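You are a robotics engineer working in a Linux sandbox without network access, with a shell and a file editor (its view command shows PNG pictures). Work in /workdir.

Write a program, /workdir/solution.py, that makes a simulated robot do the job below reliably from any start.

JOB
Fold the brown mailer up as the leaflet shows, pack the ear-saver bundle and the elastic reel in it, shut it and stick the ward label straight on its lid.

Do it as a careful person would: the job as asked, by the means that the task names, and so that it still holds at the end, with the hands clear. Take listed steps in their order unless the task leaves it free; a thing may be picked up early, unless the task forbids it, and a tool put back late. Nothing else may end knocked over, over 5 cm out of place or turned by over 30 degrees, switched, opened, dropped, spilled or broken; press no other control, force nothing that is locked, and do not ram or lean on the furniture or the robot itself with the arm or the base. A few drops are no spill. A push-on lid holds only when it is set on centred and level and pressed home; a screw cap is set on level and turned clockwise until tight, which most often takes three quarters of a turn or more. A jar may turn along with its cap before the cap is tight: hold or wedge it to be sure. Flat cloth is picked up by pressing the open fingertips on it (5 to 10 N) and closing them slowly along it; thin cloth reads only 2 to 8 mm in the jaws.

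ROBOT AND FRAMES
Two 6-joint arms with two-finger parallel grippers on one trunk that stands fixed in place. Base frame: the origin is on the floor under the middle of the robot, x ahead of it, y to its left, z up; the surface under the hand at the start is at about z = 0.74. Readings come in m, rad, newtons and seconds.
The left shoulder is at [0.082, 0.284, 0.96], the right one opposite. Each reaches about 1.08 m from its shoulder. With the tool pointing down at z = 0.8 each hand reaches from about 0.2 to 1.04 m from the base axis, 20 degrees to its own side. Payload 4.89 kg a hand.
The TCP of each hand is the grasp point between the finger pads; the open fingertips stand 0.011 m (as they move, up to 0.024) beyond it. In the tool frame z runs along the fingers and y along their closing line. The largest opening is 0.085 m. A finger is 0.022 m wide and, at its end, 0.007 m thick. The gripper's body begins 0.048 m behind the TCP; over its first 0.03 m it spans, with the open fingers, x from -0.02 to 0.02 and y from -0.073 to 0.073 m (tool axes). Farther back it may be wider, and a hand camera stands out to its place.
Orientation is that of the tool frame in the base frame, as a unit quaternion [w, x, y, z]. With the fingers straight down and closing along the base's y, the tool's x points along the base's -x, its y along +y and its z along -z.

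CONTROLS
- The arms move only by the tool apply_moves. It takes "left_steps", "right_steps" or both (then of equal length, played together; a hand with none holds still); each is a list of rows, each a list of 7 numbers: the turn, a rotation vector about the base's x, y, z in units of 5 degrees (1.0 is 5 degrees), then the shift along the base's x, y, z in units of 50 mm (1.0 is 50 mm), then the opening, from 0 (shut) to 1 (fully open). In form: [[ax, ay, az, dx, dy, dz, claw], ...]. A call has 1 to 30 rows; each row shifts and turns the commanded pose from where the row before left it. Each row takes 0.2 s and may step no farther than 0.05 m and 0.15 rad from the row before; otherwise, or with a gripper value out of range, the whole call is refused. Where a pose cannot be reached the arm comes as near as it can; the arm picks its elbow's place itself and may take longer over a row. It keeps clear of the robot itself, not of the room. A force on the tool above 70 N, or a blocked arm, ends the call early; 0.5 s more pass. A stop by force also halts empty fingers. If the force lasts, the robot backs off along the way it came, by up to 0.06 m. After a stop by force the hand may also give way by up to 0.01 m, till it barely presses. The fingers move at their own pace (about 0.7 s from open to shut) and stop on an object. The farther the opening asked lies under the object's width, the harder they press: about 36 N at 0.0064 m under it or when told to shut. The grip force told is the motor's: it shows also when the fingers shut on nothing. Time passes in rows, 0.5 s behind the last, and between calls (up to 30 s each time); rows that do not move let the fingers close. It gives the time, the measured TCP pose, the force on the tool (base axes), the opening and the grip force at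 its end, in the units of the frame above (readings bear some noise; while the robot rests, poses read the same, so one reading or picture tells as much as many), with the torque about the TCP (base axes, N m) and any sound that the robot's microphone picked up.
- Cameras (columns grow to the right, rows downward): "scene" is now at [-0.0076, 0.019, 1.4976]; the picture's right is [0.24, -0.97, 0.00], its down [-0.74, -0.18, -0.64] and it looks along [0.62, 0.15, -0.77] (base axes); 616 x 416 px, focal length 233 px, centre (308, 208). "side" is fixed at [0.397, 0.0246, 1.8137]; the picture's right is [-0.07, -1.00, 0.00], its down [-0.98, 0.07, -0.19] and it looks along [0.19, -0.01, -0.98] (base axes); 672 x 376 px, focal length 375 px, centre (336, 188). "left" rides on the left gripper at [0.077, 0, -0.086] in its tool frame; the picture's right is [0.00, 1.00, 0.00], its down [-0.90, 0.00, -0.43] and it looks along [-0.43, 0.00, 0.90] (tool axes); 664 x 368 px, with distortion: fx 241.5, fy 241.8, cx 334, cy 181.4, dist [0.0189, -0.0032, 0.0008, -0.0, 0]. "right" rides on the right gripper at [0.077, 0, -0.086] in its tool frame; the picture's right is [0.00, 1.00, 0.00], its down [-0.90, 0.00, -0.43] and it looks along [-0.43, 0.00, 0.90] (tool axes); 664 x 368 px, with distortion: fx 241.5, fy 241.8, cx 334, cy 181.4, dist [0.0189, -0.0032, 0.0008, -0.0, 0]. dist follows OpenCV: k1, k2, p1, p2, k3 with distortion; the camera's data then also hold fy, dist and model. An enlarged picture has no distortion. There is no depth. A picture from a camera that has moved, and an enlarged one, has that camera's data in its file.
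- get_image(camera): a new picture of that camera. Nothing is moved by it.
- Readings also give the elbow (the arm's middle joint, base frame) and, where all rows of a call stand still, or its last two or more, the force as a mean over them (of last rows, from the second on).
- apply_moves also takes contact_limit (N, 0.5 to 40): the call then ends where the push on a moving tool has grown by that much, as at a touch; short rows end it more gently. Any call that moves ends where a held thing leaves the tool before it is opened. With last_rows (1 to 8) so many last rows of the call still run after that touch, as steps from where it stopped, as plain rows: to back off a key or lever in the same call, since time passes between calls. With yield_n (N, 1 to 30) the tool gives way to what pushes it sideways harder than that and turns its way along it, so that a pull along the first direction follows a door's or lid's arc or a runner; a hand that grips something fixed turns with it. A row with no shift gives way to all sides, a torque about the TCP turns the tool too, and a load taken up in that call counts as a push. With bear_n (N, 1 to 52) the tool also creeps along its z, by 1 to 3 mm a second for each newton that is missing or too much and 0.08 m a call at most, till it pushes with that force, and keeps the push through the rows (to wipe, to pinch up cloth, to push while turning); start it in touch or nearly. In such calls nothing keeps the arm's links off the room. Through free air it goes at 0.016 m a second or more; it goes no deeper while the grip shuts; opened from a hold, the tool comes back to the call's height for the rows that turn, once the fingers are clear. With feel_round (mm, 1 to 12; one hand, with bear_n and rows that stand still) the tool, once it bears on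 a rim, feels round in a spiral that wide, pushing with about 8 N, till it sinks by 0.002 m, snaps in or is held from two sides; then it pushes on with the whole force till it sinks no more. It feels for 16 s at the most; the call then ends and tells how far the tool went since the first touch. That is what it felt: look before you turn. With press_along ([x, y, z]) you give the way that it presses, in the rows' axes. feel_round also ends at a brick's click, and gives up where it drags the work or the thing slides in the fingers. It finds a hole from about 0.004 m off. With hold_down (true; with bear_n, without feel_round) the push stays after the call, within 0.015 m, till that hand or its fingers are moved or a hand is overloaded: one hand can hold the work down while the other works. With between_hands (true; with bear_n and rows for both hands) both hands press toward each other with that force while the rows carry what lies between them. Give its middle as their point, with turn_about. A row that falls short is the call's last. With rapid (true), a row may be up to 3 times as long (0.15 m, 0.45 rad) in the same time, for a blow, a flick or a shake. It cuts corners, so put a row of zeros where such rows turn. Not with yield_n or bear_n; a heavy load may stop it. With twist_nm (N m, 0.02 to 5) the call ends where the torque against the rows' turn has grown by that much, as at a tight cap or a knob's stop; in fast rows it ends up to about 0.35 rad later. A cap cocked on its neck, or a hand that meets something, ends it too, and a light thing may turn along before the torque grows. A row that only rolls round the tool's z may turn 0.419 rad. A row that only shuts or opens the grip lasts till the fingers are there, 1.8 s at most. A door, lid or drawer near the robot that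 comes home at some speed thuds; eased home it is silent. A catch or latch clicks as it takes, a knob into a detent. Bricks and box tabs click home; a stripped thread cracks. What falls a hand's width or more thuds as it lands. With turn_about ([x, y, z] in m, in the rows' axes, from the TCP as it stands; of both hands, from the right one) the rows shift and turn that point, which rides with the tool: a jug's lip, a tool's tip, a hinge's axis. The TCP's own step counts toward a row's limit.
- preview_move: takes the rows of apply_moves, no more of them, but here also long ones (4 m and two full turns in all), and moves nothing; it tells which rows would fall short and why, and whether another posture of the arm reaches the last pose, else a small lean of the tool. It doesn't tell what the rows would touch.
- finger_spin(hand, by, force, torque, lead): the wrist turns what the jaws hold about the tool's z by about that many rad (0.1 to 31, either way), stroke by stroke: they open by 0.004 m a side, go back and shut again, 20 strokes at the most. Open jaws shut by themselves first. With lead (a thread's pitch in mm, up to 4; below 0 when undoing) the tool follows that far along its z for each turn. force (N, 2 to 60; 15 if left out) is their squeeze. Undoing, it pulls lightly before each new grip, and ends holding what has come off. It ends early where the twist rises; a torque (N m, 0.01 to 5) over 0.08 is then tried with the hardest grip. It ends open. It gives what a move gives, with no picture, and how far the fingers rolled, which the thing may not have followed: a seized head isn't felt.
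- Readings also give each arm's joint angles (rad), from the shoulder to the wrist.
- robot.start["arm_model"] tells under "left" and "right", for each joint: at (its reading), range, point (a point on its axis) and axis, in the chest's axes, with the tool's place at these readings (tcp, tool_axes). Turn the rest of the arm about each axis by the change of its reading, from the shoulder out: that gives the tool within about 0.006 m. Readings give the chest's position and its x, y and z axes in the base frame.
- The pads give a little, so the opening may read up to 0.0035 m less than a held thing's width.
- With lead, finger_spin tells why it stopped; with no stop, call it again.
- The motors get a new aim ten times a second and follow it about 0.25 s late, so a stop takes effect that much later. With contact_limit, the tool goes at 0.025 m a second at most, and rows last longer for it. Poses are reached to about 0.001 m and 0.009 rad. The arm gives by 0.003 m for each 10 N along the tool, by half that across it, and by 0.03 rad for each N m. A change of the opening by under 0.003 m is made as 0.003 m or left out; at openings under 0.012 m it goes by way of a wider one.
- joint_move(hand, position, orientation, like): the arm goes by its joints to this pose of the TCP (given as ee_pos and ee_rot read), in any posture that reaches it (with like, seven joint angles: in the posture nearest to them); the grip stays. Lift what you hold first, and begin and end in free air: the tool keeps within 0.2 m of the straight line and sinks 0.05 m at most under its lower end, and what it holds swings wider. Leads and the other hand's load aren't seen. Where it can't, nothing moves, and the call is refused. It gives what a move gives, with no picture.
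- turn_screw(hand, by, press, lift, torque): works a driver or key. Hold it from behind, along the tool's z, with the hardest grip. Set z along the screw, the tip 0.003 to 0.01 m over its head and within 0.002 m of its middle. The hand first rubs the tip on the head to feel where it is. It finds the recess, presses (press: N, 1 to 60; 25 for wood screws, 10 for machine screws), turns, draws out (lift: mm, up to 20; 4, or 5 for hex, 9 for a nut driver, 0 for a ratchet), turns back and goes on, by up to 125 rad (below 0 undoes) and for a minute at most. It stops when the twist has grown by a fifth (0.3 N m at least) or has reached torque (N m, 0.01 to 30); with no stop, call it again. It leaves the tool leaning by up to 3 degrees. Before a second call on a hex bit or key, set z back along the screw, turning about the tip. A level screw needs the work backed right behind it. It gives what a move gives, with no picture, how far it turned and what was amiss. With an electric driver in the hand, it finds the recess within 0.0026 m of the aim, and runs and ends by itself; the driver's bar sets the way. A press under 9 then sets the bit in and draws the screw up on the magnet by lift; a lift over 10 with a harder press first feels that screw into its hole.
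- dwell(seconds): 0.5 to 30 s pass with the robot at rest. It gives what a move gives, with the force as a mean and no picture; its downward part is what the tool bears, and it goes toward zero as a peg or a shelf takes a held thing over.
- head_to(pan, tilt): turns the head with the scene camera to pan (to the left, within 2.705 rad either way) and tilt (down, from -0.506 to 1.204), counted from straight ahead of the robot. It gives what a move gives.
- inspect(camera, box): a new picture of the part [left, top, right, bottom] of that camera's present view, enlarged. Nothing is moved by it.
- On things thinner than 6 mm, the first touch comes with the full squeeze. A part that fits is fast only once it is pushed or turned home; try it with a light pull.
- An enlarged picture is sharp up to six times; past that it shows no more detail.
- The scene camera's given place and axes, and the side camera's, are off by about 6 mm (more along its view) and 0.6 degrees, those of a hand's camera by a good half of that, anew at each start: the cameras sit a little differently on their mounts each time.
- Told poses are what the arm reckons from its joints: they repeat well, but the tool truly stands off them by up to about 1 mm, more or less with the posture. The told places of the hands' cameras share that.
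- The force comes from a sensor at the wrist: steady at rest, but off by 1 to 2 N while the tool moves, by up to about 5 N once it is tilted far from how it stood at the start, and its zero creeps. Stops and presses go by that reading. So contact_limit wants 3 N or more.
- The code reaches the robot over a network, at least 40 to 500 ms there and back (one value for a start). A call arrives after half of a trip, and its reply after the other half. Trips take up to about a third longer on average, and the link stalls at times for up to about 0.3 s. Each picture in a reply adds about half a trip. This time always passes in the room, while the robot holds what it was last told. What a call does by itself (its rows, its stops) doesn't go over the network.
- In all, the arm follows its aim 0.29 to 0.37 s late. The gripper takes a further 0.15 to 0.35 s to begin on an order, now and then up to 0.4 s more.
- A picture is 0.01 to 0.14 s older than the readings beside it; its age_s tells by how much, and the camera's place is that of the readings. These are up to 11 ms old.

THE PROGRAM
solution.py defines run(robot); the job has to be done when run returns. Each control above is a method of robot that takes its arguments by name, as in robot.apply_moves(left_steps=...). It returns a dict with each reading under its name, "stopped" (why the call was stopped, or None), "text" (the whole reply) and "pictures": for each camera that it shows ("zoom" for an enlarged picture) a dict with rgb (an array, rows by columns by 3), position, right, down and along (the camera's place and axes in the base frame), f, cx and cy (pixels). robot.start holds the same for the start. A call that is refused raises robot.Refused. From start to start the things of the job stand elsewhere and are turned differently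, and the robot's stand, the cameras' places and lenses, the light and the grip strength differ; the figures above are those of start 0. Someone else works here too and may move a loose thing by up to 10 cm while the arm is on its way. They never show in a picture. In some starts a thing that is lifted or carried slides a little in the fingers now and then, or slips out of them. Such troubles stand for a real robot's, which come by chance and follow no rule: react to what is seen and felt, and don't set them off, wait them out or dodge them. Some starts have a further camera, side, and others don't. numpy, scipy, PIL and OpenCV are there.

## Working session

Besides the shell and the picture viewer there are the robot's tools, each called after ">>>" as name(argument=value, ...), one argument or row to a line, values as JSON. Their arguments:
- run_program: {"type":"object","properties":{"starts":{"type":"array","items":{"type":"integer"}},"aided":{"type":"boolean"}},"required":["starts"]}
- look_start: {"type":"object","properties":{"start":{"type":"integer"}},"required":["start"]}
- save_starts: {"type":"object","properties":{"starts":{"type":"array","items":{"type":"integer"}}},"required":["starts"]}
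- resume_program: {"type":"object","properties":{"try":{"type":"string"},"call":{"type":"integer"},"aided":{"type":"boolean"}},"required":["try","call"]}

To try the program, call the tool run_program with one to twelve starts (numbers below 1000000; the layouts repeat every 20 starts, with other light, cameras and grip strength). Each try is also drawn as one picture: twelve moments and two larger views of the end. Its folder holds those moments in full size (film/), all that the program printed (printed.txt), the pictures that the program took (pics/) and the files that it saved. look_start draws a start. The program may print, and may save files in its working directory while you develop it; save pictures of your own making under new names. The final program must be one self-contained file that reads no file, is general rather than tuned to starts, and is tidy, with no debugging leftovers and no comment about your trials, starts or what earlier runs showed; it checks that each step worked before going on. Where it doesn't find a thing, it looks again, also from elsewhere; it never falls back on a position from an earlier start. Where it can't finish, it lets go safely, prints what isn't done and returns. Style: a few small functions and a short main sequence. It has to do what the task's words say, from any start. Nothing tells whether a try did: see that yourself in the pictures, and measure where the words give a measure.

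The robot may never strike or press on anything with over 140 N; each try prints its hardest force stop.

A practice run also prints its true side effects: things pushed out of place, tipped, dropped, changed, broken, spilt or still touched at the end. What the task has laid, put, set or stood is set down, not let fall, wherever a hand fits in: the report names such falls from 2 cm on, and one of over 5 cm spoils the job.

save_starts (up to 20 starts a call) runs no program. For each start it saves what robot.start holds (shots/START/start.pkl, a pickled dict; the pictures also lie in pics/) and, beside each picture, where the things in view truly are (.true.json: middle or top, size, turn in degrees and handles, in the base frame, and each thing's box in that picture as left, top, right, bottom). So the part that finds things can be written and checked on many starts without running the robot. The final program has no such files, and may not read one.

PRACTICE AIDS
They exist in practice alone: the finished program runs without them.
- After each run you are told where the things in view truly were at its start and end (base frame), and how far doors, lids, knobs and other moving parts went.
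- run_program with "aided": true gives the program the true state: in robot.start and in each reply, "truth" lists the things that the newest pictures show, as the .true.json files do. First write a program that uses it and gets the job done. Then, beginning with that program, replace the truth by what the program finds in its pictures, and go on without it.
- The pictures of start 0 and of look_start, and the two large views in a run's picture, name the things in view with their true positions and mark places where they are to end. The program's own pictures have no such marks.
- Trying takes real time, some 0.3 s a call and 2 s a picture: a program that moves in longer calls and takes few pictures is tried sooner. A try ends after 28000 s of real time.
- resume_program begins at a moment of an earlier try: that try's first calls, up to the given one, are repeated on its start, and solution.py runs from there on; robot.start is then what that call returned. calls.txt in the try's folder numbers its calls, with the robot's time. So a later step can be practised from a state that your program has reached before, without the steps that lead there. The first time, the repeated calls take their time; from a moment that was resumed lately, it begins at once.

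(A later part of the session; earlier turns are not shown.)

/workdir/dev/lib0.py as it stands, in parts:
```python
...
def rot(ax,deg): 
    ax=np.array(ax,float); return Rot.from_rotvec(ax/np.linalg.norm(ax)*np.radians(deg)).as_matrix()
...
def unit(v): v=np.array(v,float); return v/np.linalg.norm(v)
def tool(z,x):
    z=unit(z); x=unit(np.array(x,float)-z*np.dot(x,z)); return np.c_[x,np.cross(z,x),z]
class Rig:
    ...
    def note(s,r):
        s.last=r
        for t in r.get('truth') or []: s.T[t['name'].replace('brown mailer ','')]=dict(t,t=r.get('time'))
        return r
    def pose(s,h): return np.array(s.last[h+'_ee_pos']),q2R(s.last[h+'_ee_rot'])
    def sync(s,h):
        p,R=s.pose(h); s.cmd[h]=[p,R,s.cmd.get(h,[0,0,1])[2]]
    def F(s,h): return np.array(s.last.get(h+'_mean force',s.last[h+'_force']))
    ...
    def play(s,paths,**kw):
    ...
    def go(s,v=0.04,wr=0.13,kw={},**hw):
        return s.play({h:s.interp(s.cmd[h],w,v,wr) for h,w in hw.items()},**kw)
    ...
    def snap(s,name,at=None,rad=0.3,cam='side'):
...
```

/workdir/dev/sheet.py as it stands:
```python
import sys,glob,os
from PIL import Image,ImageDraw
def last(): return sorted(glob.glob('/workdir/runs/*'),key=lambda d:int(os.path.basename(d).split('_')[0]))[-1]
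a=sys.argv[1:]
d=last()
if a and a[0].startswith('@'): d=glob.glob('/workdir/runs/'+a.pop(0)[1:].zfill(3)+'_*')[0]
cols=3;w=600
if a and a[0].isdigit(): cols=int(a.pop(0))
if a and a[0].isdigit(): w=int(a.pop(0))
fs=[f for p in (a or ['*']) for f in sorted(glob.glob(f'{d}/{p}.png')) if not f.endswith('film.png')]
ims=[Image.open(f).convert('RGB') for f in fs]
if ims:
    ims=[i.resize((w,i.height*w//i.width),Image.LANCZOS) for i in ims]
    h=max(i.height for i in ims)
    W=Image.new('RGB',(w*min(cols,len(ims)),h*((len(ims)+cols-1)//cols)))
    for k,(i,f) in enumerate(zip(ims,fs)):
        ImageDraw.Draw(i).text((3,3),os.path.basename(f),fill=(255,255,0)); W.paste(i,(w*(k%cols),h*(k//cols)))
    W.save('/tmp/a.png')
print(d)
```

View /tmp/a.png

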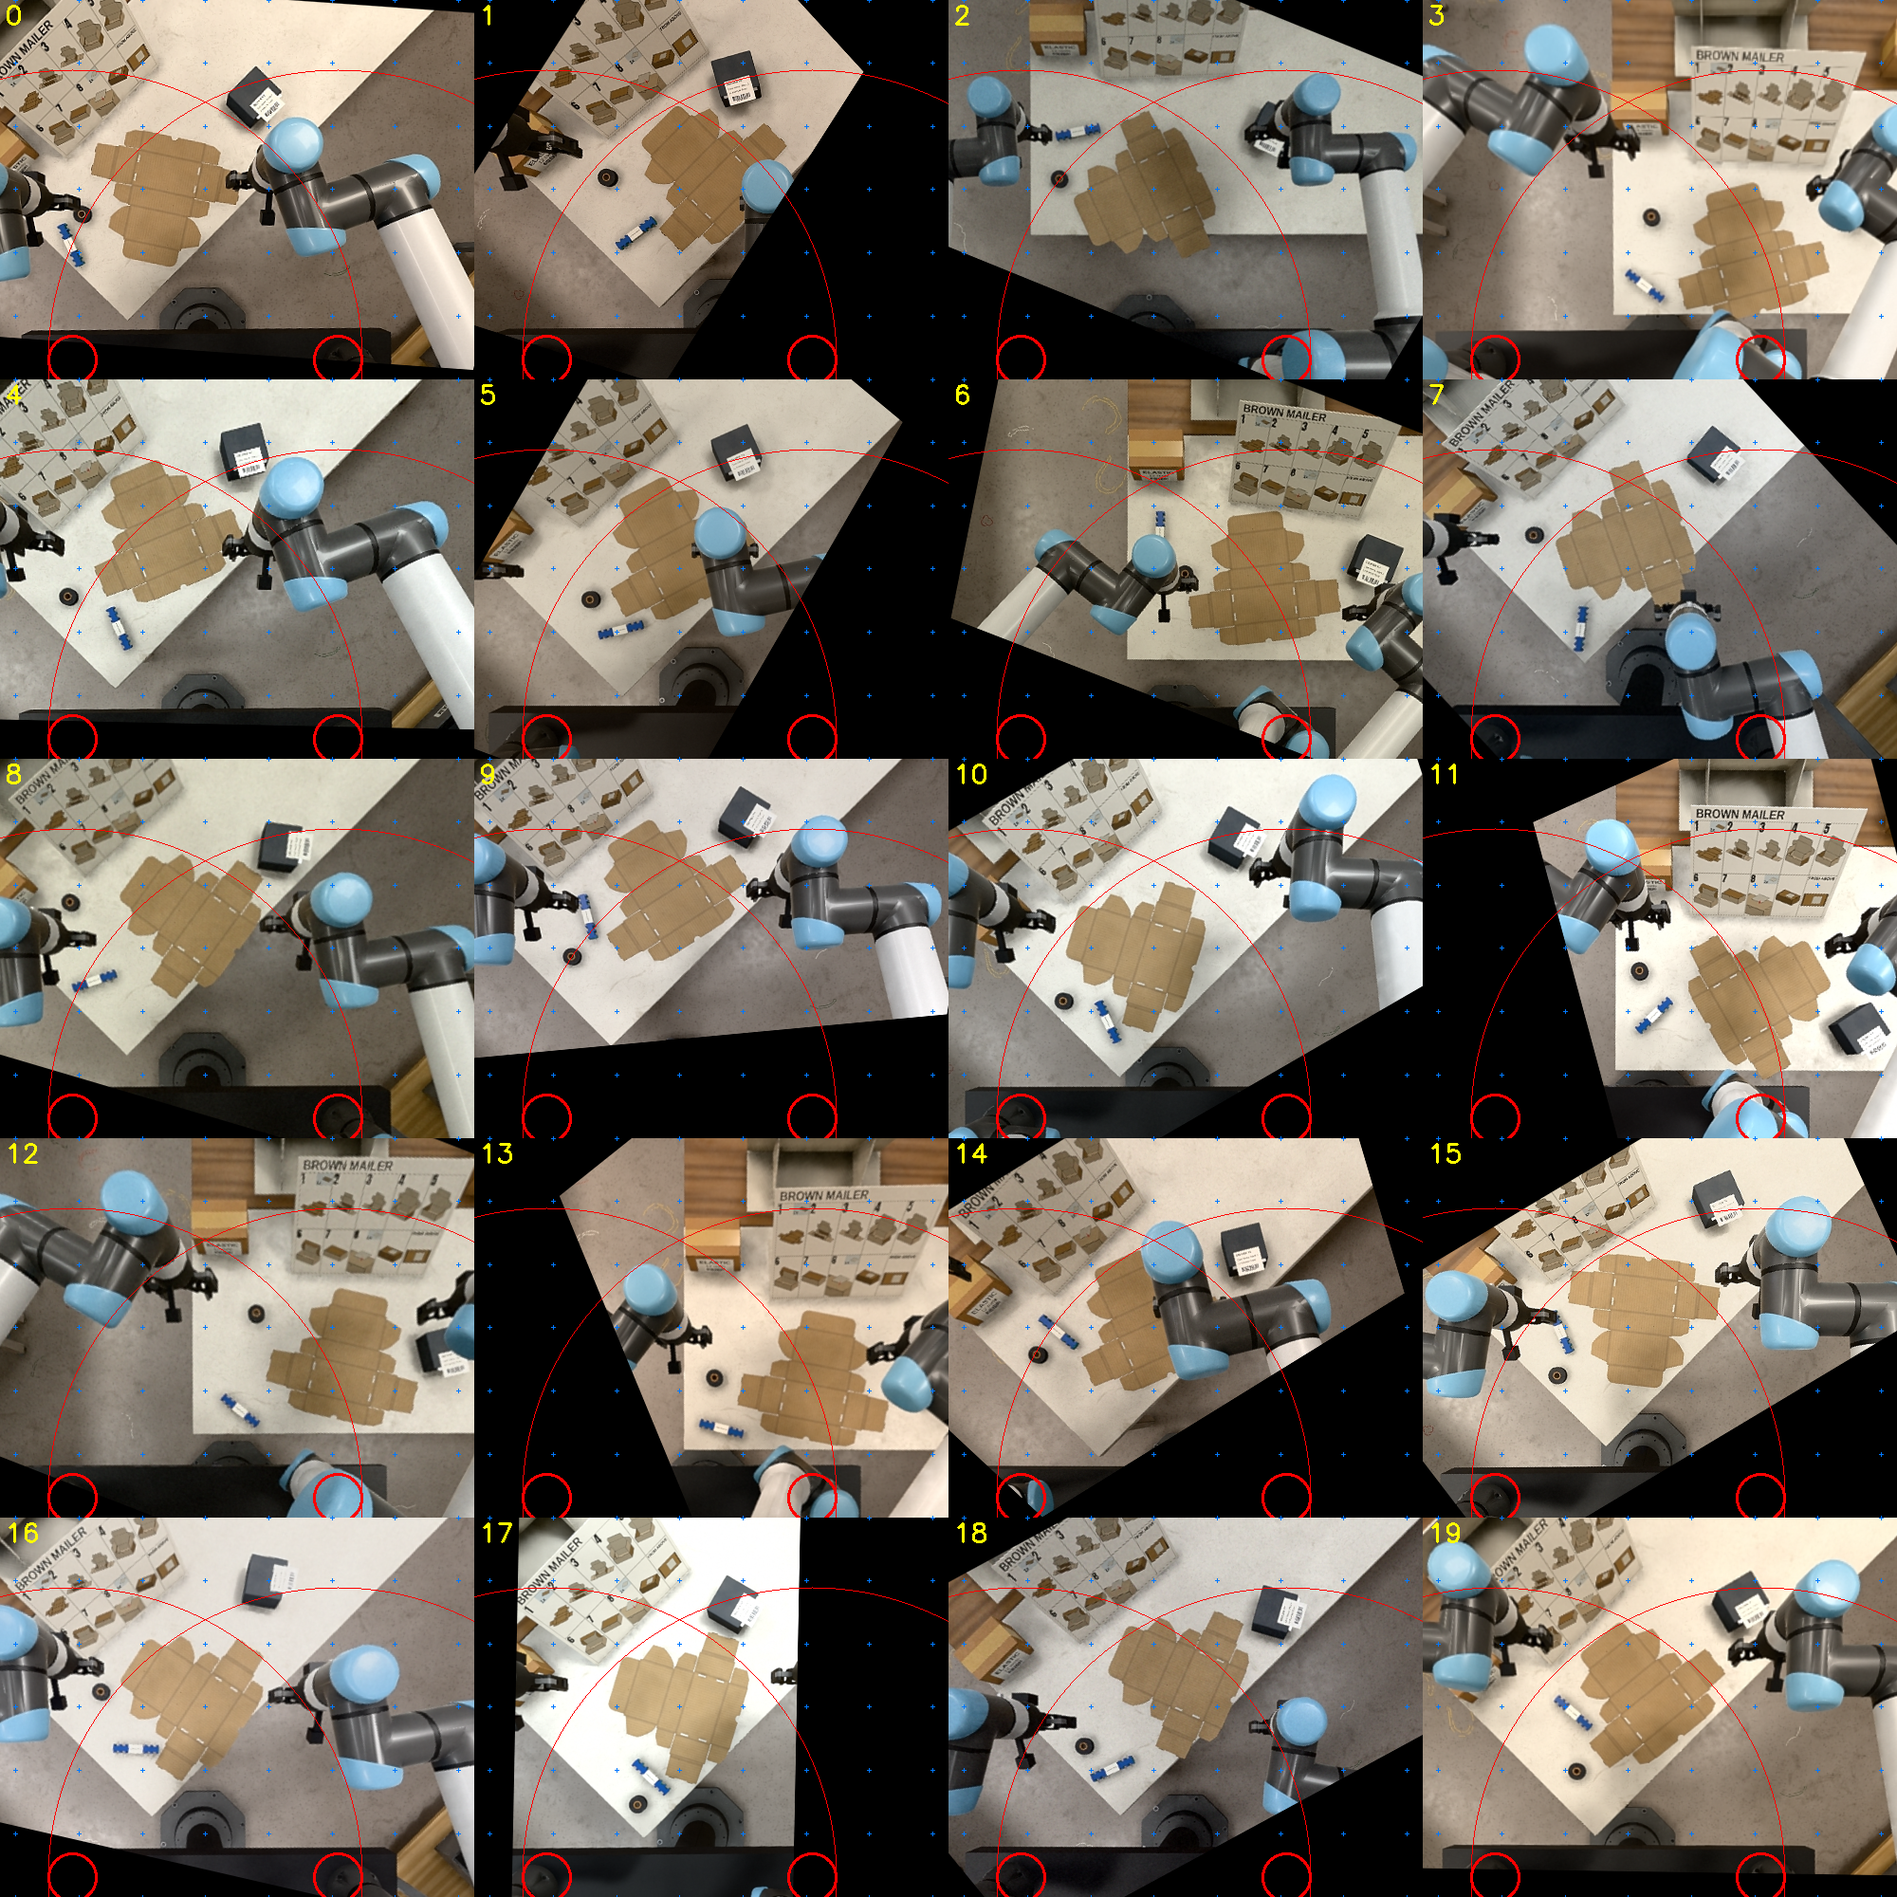

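```bash
cd /workdir/dev
cat > ck.py <<'E'
import os,glob,pickle
def resume_state(robot):
    t=robot.start['time']
    if t==0: return None
    S=os.getcwd().split('start')[-1].split('_')[0]
    best=None
    for f in sorted(glob.glob(f'/workdir/runs/*start{S}*/ck_*.pkl')):
        d=pickle.load(open(f,'rb'))
        if abs(d['time']-t)<0.051 and np.allclose(d['pos'],robot.start['left_ee_pos']+robot.start['right_ee_pos'],atol=3e-4): best=d
    return best
class Count:
    def __init__(s,r,n): s.r=r; s.n=n; s.start=r.start; s.Refused=r.Refused
    def __getattr__(s,k):
        f=getattr(s.r,k)
        def g(**kw):
            s.n+=1; return f(**kw)
        return g
def stages(robot,B,L,stop=None):
    d=resume_state(robot); robot=Count(robot,d['n'] if d else 0); b=B(robot); t0=time.time()
    names=[n for n,_ in L]; i0=0
    if d:
        b.__dict__.update(d['state']); i0=names.index(d['stage'])+1
    for n,f in L[i0:]:
        f(b)
        b.note(robot.dwell(seconds=0.5))
        st={k:v for k,v in b.__dict__.items() if k not in('r','log','last')}
        pickle.dump(dict(stage=n,n=robot.n,time=b.last['time'],pos=b.last['left_ee_pos']+b.last['right_ee_pos'],state=st),open(f'ck_{n}.pkl','wb'))
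        b.p(f'== {n} call {robot.n} t={b.last["time"]} wall={time.time()-t0:.0f}')
        if n==stop: break
E
cat > f1.py <<'E'
H={1:'right',-1:'left'}
def tipz(w): return np.sqrt(57.5**2-(w/2-5.7)**2)-33.2
def cs(a): return np.cos(np.radians(a)),np.sin(np.radians(a))
class B(Rig):
    def frame(g):
        m=g.T['brown mailer']; g.C=np.array([*m['centre'][:2],0.74]); g.yaw=m['yaw']; g.M=rot(Z,g.yaw)
    def W(g,*p): return g.C+g.M@np.array(p,float)/1e3
    def tp(g,p,up,cam,w=0,off=(0,0,0)):
        R=g.M@tool(-np.array(up,float),cam)
        return (g.W(*p)-R@(np.array([0,0,tipz(w)])+off)/1e3,R,w/85)
    def st(g,tag,s=None):
        A=' '.join(f"{''.join(x[0] for x in k.split())}={t['now']:.0f}" for k,t in sorted(g.T.items()) if 'now' in t and abs(t['now'])>1 and t['t']==g.last['time'])
        m=g.T['brown mailer']; d=(np.array(m['centre'])-g.C)@g.M*1e3
        x=''
        if s:
            p,R=g.pose(H[s]); w=g.last[H[s]+'_width']*1e3
            x=f"tip{((p+R[:,2]*tipz(w)/1e3-g.C)@g.M*1e3).round(1)} e{((p-g.cmd[H[s]][0])@g.M*1e3).round(1)} F{(g.F(H[s])@g.M).round(1)} w{w:.1f}"
        snd=[l for l in g.last['text'].split('\n') if 'sound' in l or 'heard' in l or 'click' in l]
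        g.p(tag,x,A,f"box{d.round(0)} {m['yaw']-g.yaw:.0f} tilt{m['tilt']}",*snd)
    def mv(g,s,ways,v=0.045,**kw): return g.go(v=v,kw=kw,**{H[s]:ways})
    def lift(g,s,z,w=None):
        p,R,c=g.cmd[H[s]]; return (np.array([p[0],p[1],max(p[2],0.74+z/1e3)]),R,c if w is None else w/85)
    def press(g,s,p,cam,w,n=25):
        g.mv(s,[g.lift(s,150),g.tp((p[0],p[1],130),Z,cam,w),g.tp((p[0],p[1],6),Z,cam,w)])
        g.play({H[s]:[g.cmd[H[s]]]*4},bear_n=n,hold_down=True); g.st('hold',s)
    def release(g,s,z=130):
        g.sync(H[s]); g.mv(s,[g.lift(s,z)]); g.sync(H[s])
    def look(g,n): g.snap(n,g.W(0,30,40),0.27); g.last=g.last|{'time':max(t['t'] or 0 for t in g.T.values())}; g.st('look '+n)
def drag(g,goal,yaw,s=1):
    g.frame()
    g.mv(s,[g.tp((0,20,150),Z,(0,-1,0),85),g.tp((0,20,6),Z,(0,-1,0),85),g.tp((0,20,-3),Z,(0,-1,0),85)]); g.st('down',s)
    g.C=np.array([*goal,0.74]); g.yaw=yaw; g.M=rot(Z,yaw)
    g.go(right=[g.tp((0,20,-3),Z,(0,-1,0),85)],v=0.015,wr=0.06); g.st('dragged',s)
    g.mv(s,[g.tp((0,20,100),Z,(0,-1,0),85)]); g.frame(); g.st('up',s)
def h1(g,s): g.press(s,(s*203,0),(s*0.87,-0.5,0),60)
def h2(g,s): g.press(s,(s*105,0),(0,-1,0),85)
def back(g,s):
    cam=(s,0,0); X=s*30
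    def arc(a,r,lean=0):
        c,n=cs(a); return g.tp((X,56.5+7+r*c,r*n),(0,*cs(90-lean)),cam)
    g.mv(s,[g.lift(s,200,0),g.tp((X,298,150),Z,cam),g.tp((X,298,6),Z,cam),g.tp((X,298,-2),Z,cam)]); g.st('table',s)
    g.mv(s,[g.tp((X,289,-2),Z,cam)],v=0.004); g.st('push',s)
    g.mv(s,[arc(a,225.5) for a in(1,3,6,10,15,20,26,33)]); g.st(33,s)
    g.mv(s,[arc(a,224) for a in(40,48,56,64,72,80,88)]); g.st(88,s)
    g.mv(s,[arc(96,215),arc(105,200),arc(115,180)]+[arc(a,170) for a in(127,140,152,160,166)]); g.st(166,s)
    g.mv(s,[arc(a,170) for a in(150,135,120,105)]+[g.tp((s*150,0,260),Z,cam)]); g.st('off',s)
def front(g,s):
    cam=(s,0,0); X=-s*45
    def arc(a,r):
        c,n=cs(a); return g.tp((X,-(56.5+7+r*c),r*n),Z,cam)
    g.mv(s,[g.tp((X,-132,150),Z,cam),g.tp((X,-132,6),Z,cam),g.tp((X,-132,-2),Z,cam)]); g.st('table',s)
    g.mv(s,[g.tp((X,-123.3,-2),Z,cam)],v=0.004); g.st('push',s)
    g.mv(s,[arc(a,59.8) for a in(3,8,15,22,30,40,50,60)]); g.st(60,s)
    g.mv(s,[arc(70,58),arc(80,55),arc(95,52),arc(110,50),arc(125,48),arc(140,46),arc(155,45),g.tp((X,-20,12.5),Z,cam)]); g.st(168,s)
    g.mv(s,[g.tp((X,-22,40),Z,cam),g.tp((X,-40,80),Z,cam),g.tp((X,-60,130),Z,cam)]); g.st('off',s)
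def ear(g,s,f,amax=155):
    def at(a,rho=36,gap=0):
        c,n=cs(a); d=np.array([s*c,-f*n,0]); N=np.array([s*n,f*c,0])
        up=unit((s*0.75,-f*0.25*max(0,a-90)/65,0.66)); R=tool(-up,(0,-1,0))
        sup=11*abs(R[:,0]@N)+7*abs(R[:,1]@N)
        return g.tp(np.array([s*100,f*56.5,12])+rho*d+(1.5+sup+gap)*N,up,(0,-1,0))
    p0=at(0,gap=14); far=(p0[0]+g.M@np.array([s*0.04,0,0.06]),p0[1],0)
    g.mv(s,[(far[0]+Z*0.04,far[1],0),far,p0]); g.st('at ear',s)
    g.mv(s,[at(a) for a in(0,10,20,32,45,60,75,90)],v=0.01); g.st(90,s)
    g.mv(s,[at(a) for a in np.linspace(105,amax,5)],v=0.01); g.st(amax,s)
    p=at(90,gap=12); g.mv(s,[at(130),at(105),p,(p[0]+g.M@np.array([s*0.07,0,0.06]),p[1],0)],v=0.025); g.st('off',s)
E
cat > m1.py <<'E'
def run(robot):
    stages(robot,B,[
     ('drag',lambda g:(drag(g,(0.622,-0.063),-45),h1(g,1),g.look('a'))),
     ('back',lambda g:(back(g,-1),g.look('b'))),
     ('front',lambda g:(front(g,-1),g.look('c'))),
     ('earsL',lambda g:(g.frame(),g.mv(-1,[g.tp((-190,-70,130),Z,(0,-1,0))]),ear(g,-1,-1),ear(g,-1,1),g.look('d'))),
    ])
E
./mk lib0.py ck.py f1.py m1.py
```

```text
(no output)
```

>>> run_program(
  starts=[16],
  aided=true,
)

```text
start 16: the program ran to its end; ended at 64 s after 33 calls; force stops 0; side effects: sp mailer right inner is still touched; picture: runs/009_start16/film.png
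truly, at the start (base frame, m): brown mailer middle [0.596, -0.005, 0.741], turned -34.0 degrees; ear-saver bundle middle [0.477, 0.223, 0.749], turned 88.0 degrees; brown mailer inside top [0.599, -0.002, 0.743], turned -34.0 degrees; elastic reel middle [0.654, 0.331, 0.749], turned 51.0 degrees; ward label middle [0.968, -0.222, 0.815], turned -10.0 degrees; brown mailer left lid wing middle [0.598, 0.204, 0.741], turned to 0.0 degrees (shut 90.0, open 0.0); brown mailer tuck flap middle [0.739, 0.209, 0.741], turned to -0.0 degrees (shut 90.0, open 0.0); brown mailer right front ear middle [0.652, -0.147, 0.741], turned to -0.0 degrees (shut 90.0, open 0.0); brown mailer lid middle [0.693, 0.14, 0.741], turned to -0.0 degrees (shut 90.0, open 0.0); brown mailer front wall middle [0.548, -0.078, 0.741], turned to 0.0 degrees (shut 90.0, open 0.0); brown mailer right outer wall middle [0.709, -0.08, 0.741], turned to -0.0 degrees (shut 90.0, open 0.0); small stock carton middle [0.771, 0.544, 0.785], turned -45.0 degrees; brown mailer left back ear middle [0.541, 0.136, 0.741], turned to 0.0 degrees (shut 90.0, open 0.0); brown mailer right wall top middle [0.738, -0.1, 0.741], turned to 0.0 degrees (shut 90.0, open 0.0); leaflet middle [0.96, 0.281, 0.873], turned -49.0 degrees; brown mailer right inner wall middle [0.766, -0.119, 0.741], turned to 0.0 degrees (shut 90.0, open 0.0)
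truly, at the end (base frame, m): brown mailer middle [0.615, -0.042, 0.742], turned -35.0 degrees; ear-saver bundle middle [0.477, 0.223, 0.749], turned 88.0 degrees; brown mailer inside top [0.617, -0.038, 0.743], turned -35.0 degrees; elastic reel middle [0.654, 0.331, 0.749], turned 51.0 degrees; ward label middle [0.968, -0.222, 0.815], turned -10.0 degrees; brown mailer right inner wall middle [0.783, -0.158, 0.741], turned to 0.9 degrees (shut 90.0, open 0.0); brown mailer right wall top middle [0.754, -0.138, 0.741], turned to -0.6 degrees (shut 90.0, open 0.0); brown mailer right outer wall middle [0.726, -0.119, 0.742], turned to -0.3 degrees (shut 90.0, open 0.0); brown mailer right back ear middle [0.767, -0.042, 0.742], turned to 0.2 degrees (shut 90.0, open 0.0); brown mailer right front ear middle [0.668, -0.184, 0.742], turned to 0.2 degrees (shut 90.0, open 0.0); label feeder middle [0.977, -0.175, 0.777], turned -10.0 degrees; brown mailer right lid wing middle [0.809, 0.036, 0.742], turned to 0.1 degrees (shut 90.0, open 0.0); brown mailer front wall middle [0.565, -0.114, 0.742], turned to 0.2 degrees (shut 90.0, open 0.0); brown mailer back wall middle [0.665, 0.031, 0.742], turned to 0.1 degrees (shut 90.0, open 0.0); brown mailer left inner wall middle [0.447, 0.075, 0.742], turned to -0.0 degrees (shut 90.0, open 0.0); brown mailer left wall top middle [0.475, 0.055, 0.742], turned to -0.0 degrees (shut 90.0, open 0.0)
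truly, parts that move: brown mailer left lid wing turns from 90 (shut) to 0 (open) degrees: 0 at the start, 0 to 0.2 on the way, 0.2 at the end; brown mailer tuck flap turns from 90 (shut) to 0 (open) degrees: -0 at the start, -0 to 0.7 on the way, 0.7 at the end; brown mailer right front ear turns from 90 (shut) to 0 (open) degrees: -0 at the start, -0 to 0.2 on the way, 0.2 at the end; brown mailer lid turns from 90 (shut) to 0 (open) degrees: -0 at the start, -0.3 to -0 on the way, -0.2 at the end; brown mailer front wall turns from 90 (shut) to 0 (open) degrees: 0 at the start, 0 to 0.3 on the way, 0.2 at the end; brown mailer right outer wall turns from 90 (shut) to 0 (open) degrees: -0 at the start, -0.6 to 0.1 on the way, -0.3 at the end; brown mailer left back ear turns from 90 (shut) to 0 (open) degrees: 0 at the start, 0 to 0 on the way, 0 at the end; brown mailer right wall top turns from 90 (shut) to 0 (open) degrees: 0 at the start, -0.6 to 0 on the way, -0.6 at the end
```

```bash
cd /workdir; d=$(python3 dev/sheet.py 2 600); cat $d/log.txt | cut -c1-220
```

```text
down tip[ 0.3 20.9  2.7] e[0.2 0.9 5.4] F[ 0.7 -2.3 13.6] w85.6  box[0. 0. 1.] 0 tilt0
dragged tip[-0.8 22.2  2.4] e[-0.7  2.2  4.8] F[-2.9  0.9 12. ] w86.4  box[-21.  11.   1.] 10 tilt0
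up tip[ 21.8   5.9 100. ] e[-0.   0.2 -0.1] F[ 0.3 -0.1 -0.6] w85.1  box[0. 0. 1.] 0 tilt0
hold tip[204.    0.2   2. ] e[ 1.   0.4 -4.8] F[-2.5 -2.4 18.7] w63.2  box[0. 0. 2.] 0 tilt0
look a   box[0. 0. 2.] 0 tilt0
== drag call 7 t=13.1 wall=23
table tip[-30.3 298.1  -0.2] e[-0.4  0.1  1.8] F[0.5 0.3 2.1] w0.0  box[0. 0. 2.] 0 tilt0
push tip[-31.2 290.2  -0.3] e[-1.4  1.1  1.7] F[-1.4  6.1  0.9] w0.0  box[-0. -1.  2.] 0 tilt0
33 tip[-29.8 252.5 123.3] e[ 0.1 -0.1  0.5] F[-0.  -0.1 -0.5] w0.0  box[-0. -1.  2.] 0 tilt0
88 tip[-29.8  71.7 223.8] e[ 0.1  0.4 -0.1] F[ 0.4 -0.6  0. ] w0.0  box[-0. -1.  2.] 0 tilt0
166 tip[ -29.8 -101.7   41.6] e[ 0.2 -0.2  0.5] F[-0.3  0.   0. ] w0.0  box[-0. -1.  2.] 0 tilt0
off tip[-149.    -0.3  260.2] e[ 1.  -0.2  0.2] F[ 0.7 -0.8  0. ] w0.0  box[-0. -1.  2.] 0 tilt0
look b   box[-0. -1.  2.] 0 tilt0
== back call 15 t=30.0 wall=63
table tip[  23.7 -117.7  162.7] e[-21.3  14.3 164.7] F[-0.  -0.3  0. ] w0.0  box[-0. -1.  2.] 0 tilt0
push tip[  24.1 -116.   161.9] e[-20.9   7.3 163.9] F[-0.2 -0.   0. ] w0.0  box[-0. -1.  2.] 0 tilt0
60 tip[ 23.8 -86.5 216.1] e[-21.2   6.9 164.3] F[ 0.2 -0.1  0. ] w0.0  box[ 1. -1.  2.] 0 tilt0
168 tip[ 24.2 -12.8 176.5] e[-20.8   7.3 164. ] F[-0.2 -0.2  0.4] w0.0  box[ 1. -1.  2.] 0 tilt0
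off tip[ 23.6 -53.2 295. ] e[-21.4   6.8 165. ] F[ 0.1  0.1 -0.5] w0.0  box[ 1. -1.  2.] 0 tilt0
look c   box[ 1. -1.  2.] 0 tilt0
== front call 22 t=41.4 wall=89
at ear tip[-156.7  -74.9  176.6] e[-20.7   8.1 164.5] F[1.  0.1 1.3] w0.0  box[0. 0. 2.] 0 tilt0
90 tip[-126.4  -12.4  176.5] e[-20.3   8.1 164.4] F[0.9 0.5 0.9] w0.0  box[0. 0. 2.] 0 tilt0
155 tip[-92.8 -21.8 176.5] e[-20.2   8.4 164.5] F[0.1 0.3 1.9] w0.0  box[0. 0. 2.] 0 tilt0
off tip[-208.9  -12.6  236.6] e[-20.7   8.  164.6] F[1.5 0.2 0.2] w0.0  box[0. 0. 2.] 0 tilt0
at ear tip[-155.9   90.5  176.4] e[-19.8   7.5 164.4] F[0.8 0.1 1.1] w0.0  box[0. 0. 2.] 0 tilt0
90 tip[-125.8   28.3  177. ] e[-19.6   7.9 165. ] F[0.7 0.5 0.7] w0.0  box[0. 0. 2.] 0 tilt0
155 tip[-92.5  38.1 177.2] e[-19.9   7.9 165.2] F[ 0.9 -0.1  0.6] w0.0  box[0. 0. 2.] 0 tilt0
off tip[-207.4   28.   235.8] e[-19.3   7.6 163.7] F[ 1.1 -0.1  0.2] w0.0  box[0. 0. 2.] 0 tilt0
look d   box[0. 0. 2.] 0 tilt0
== earsL call 33 t=64.1 wall=142
```

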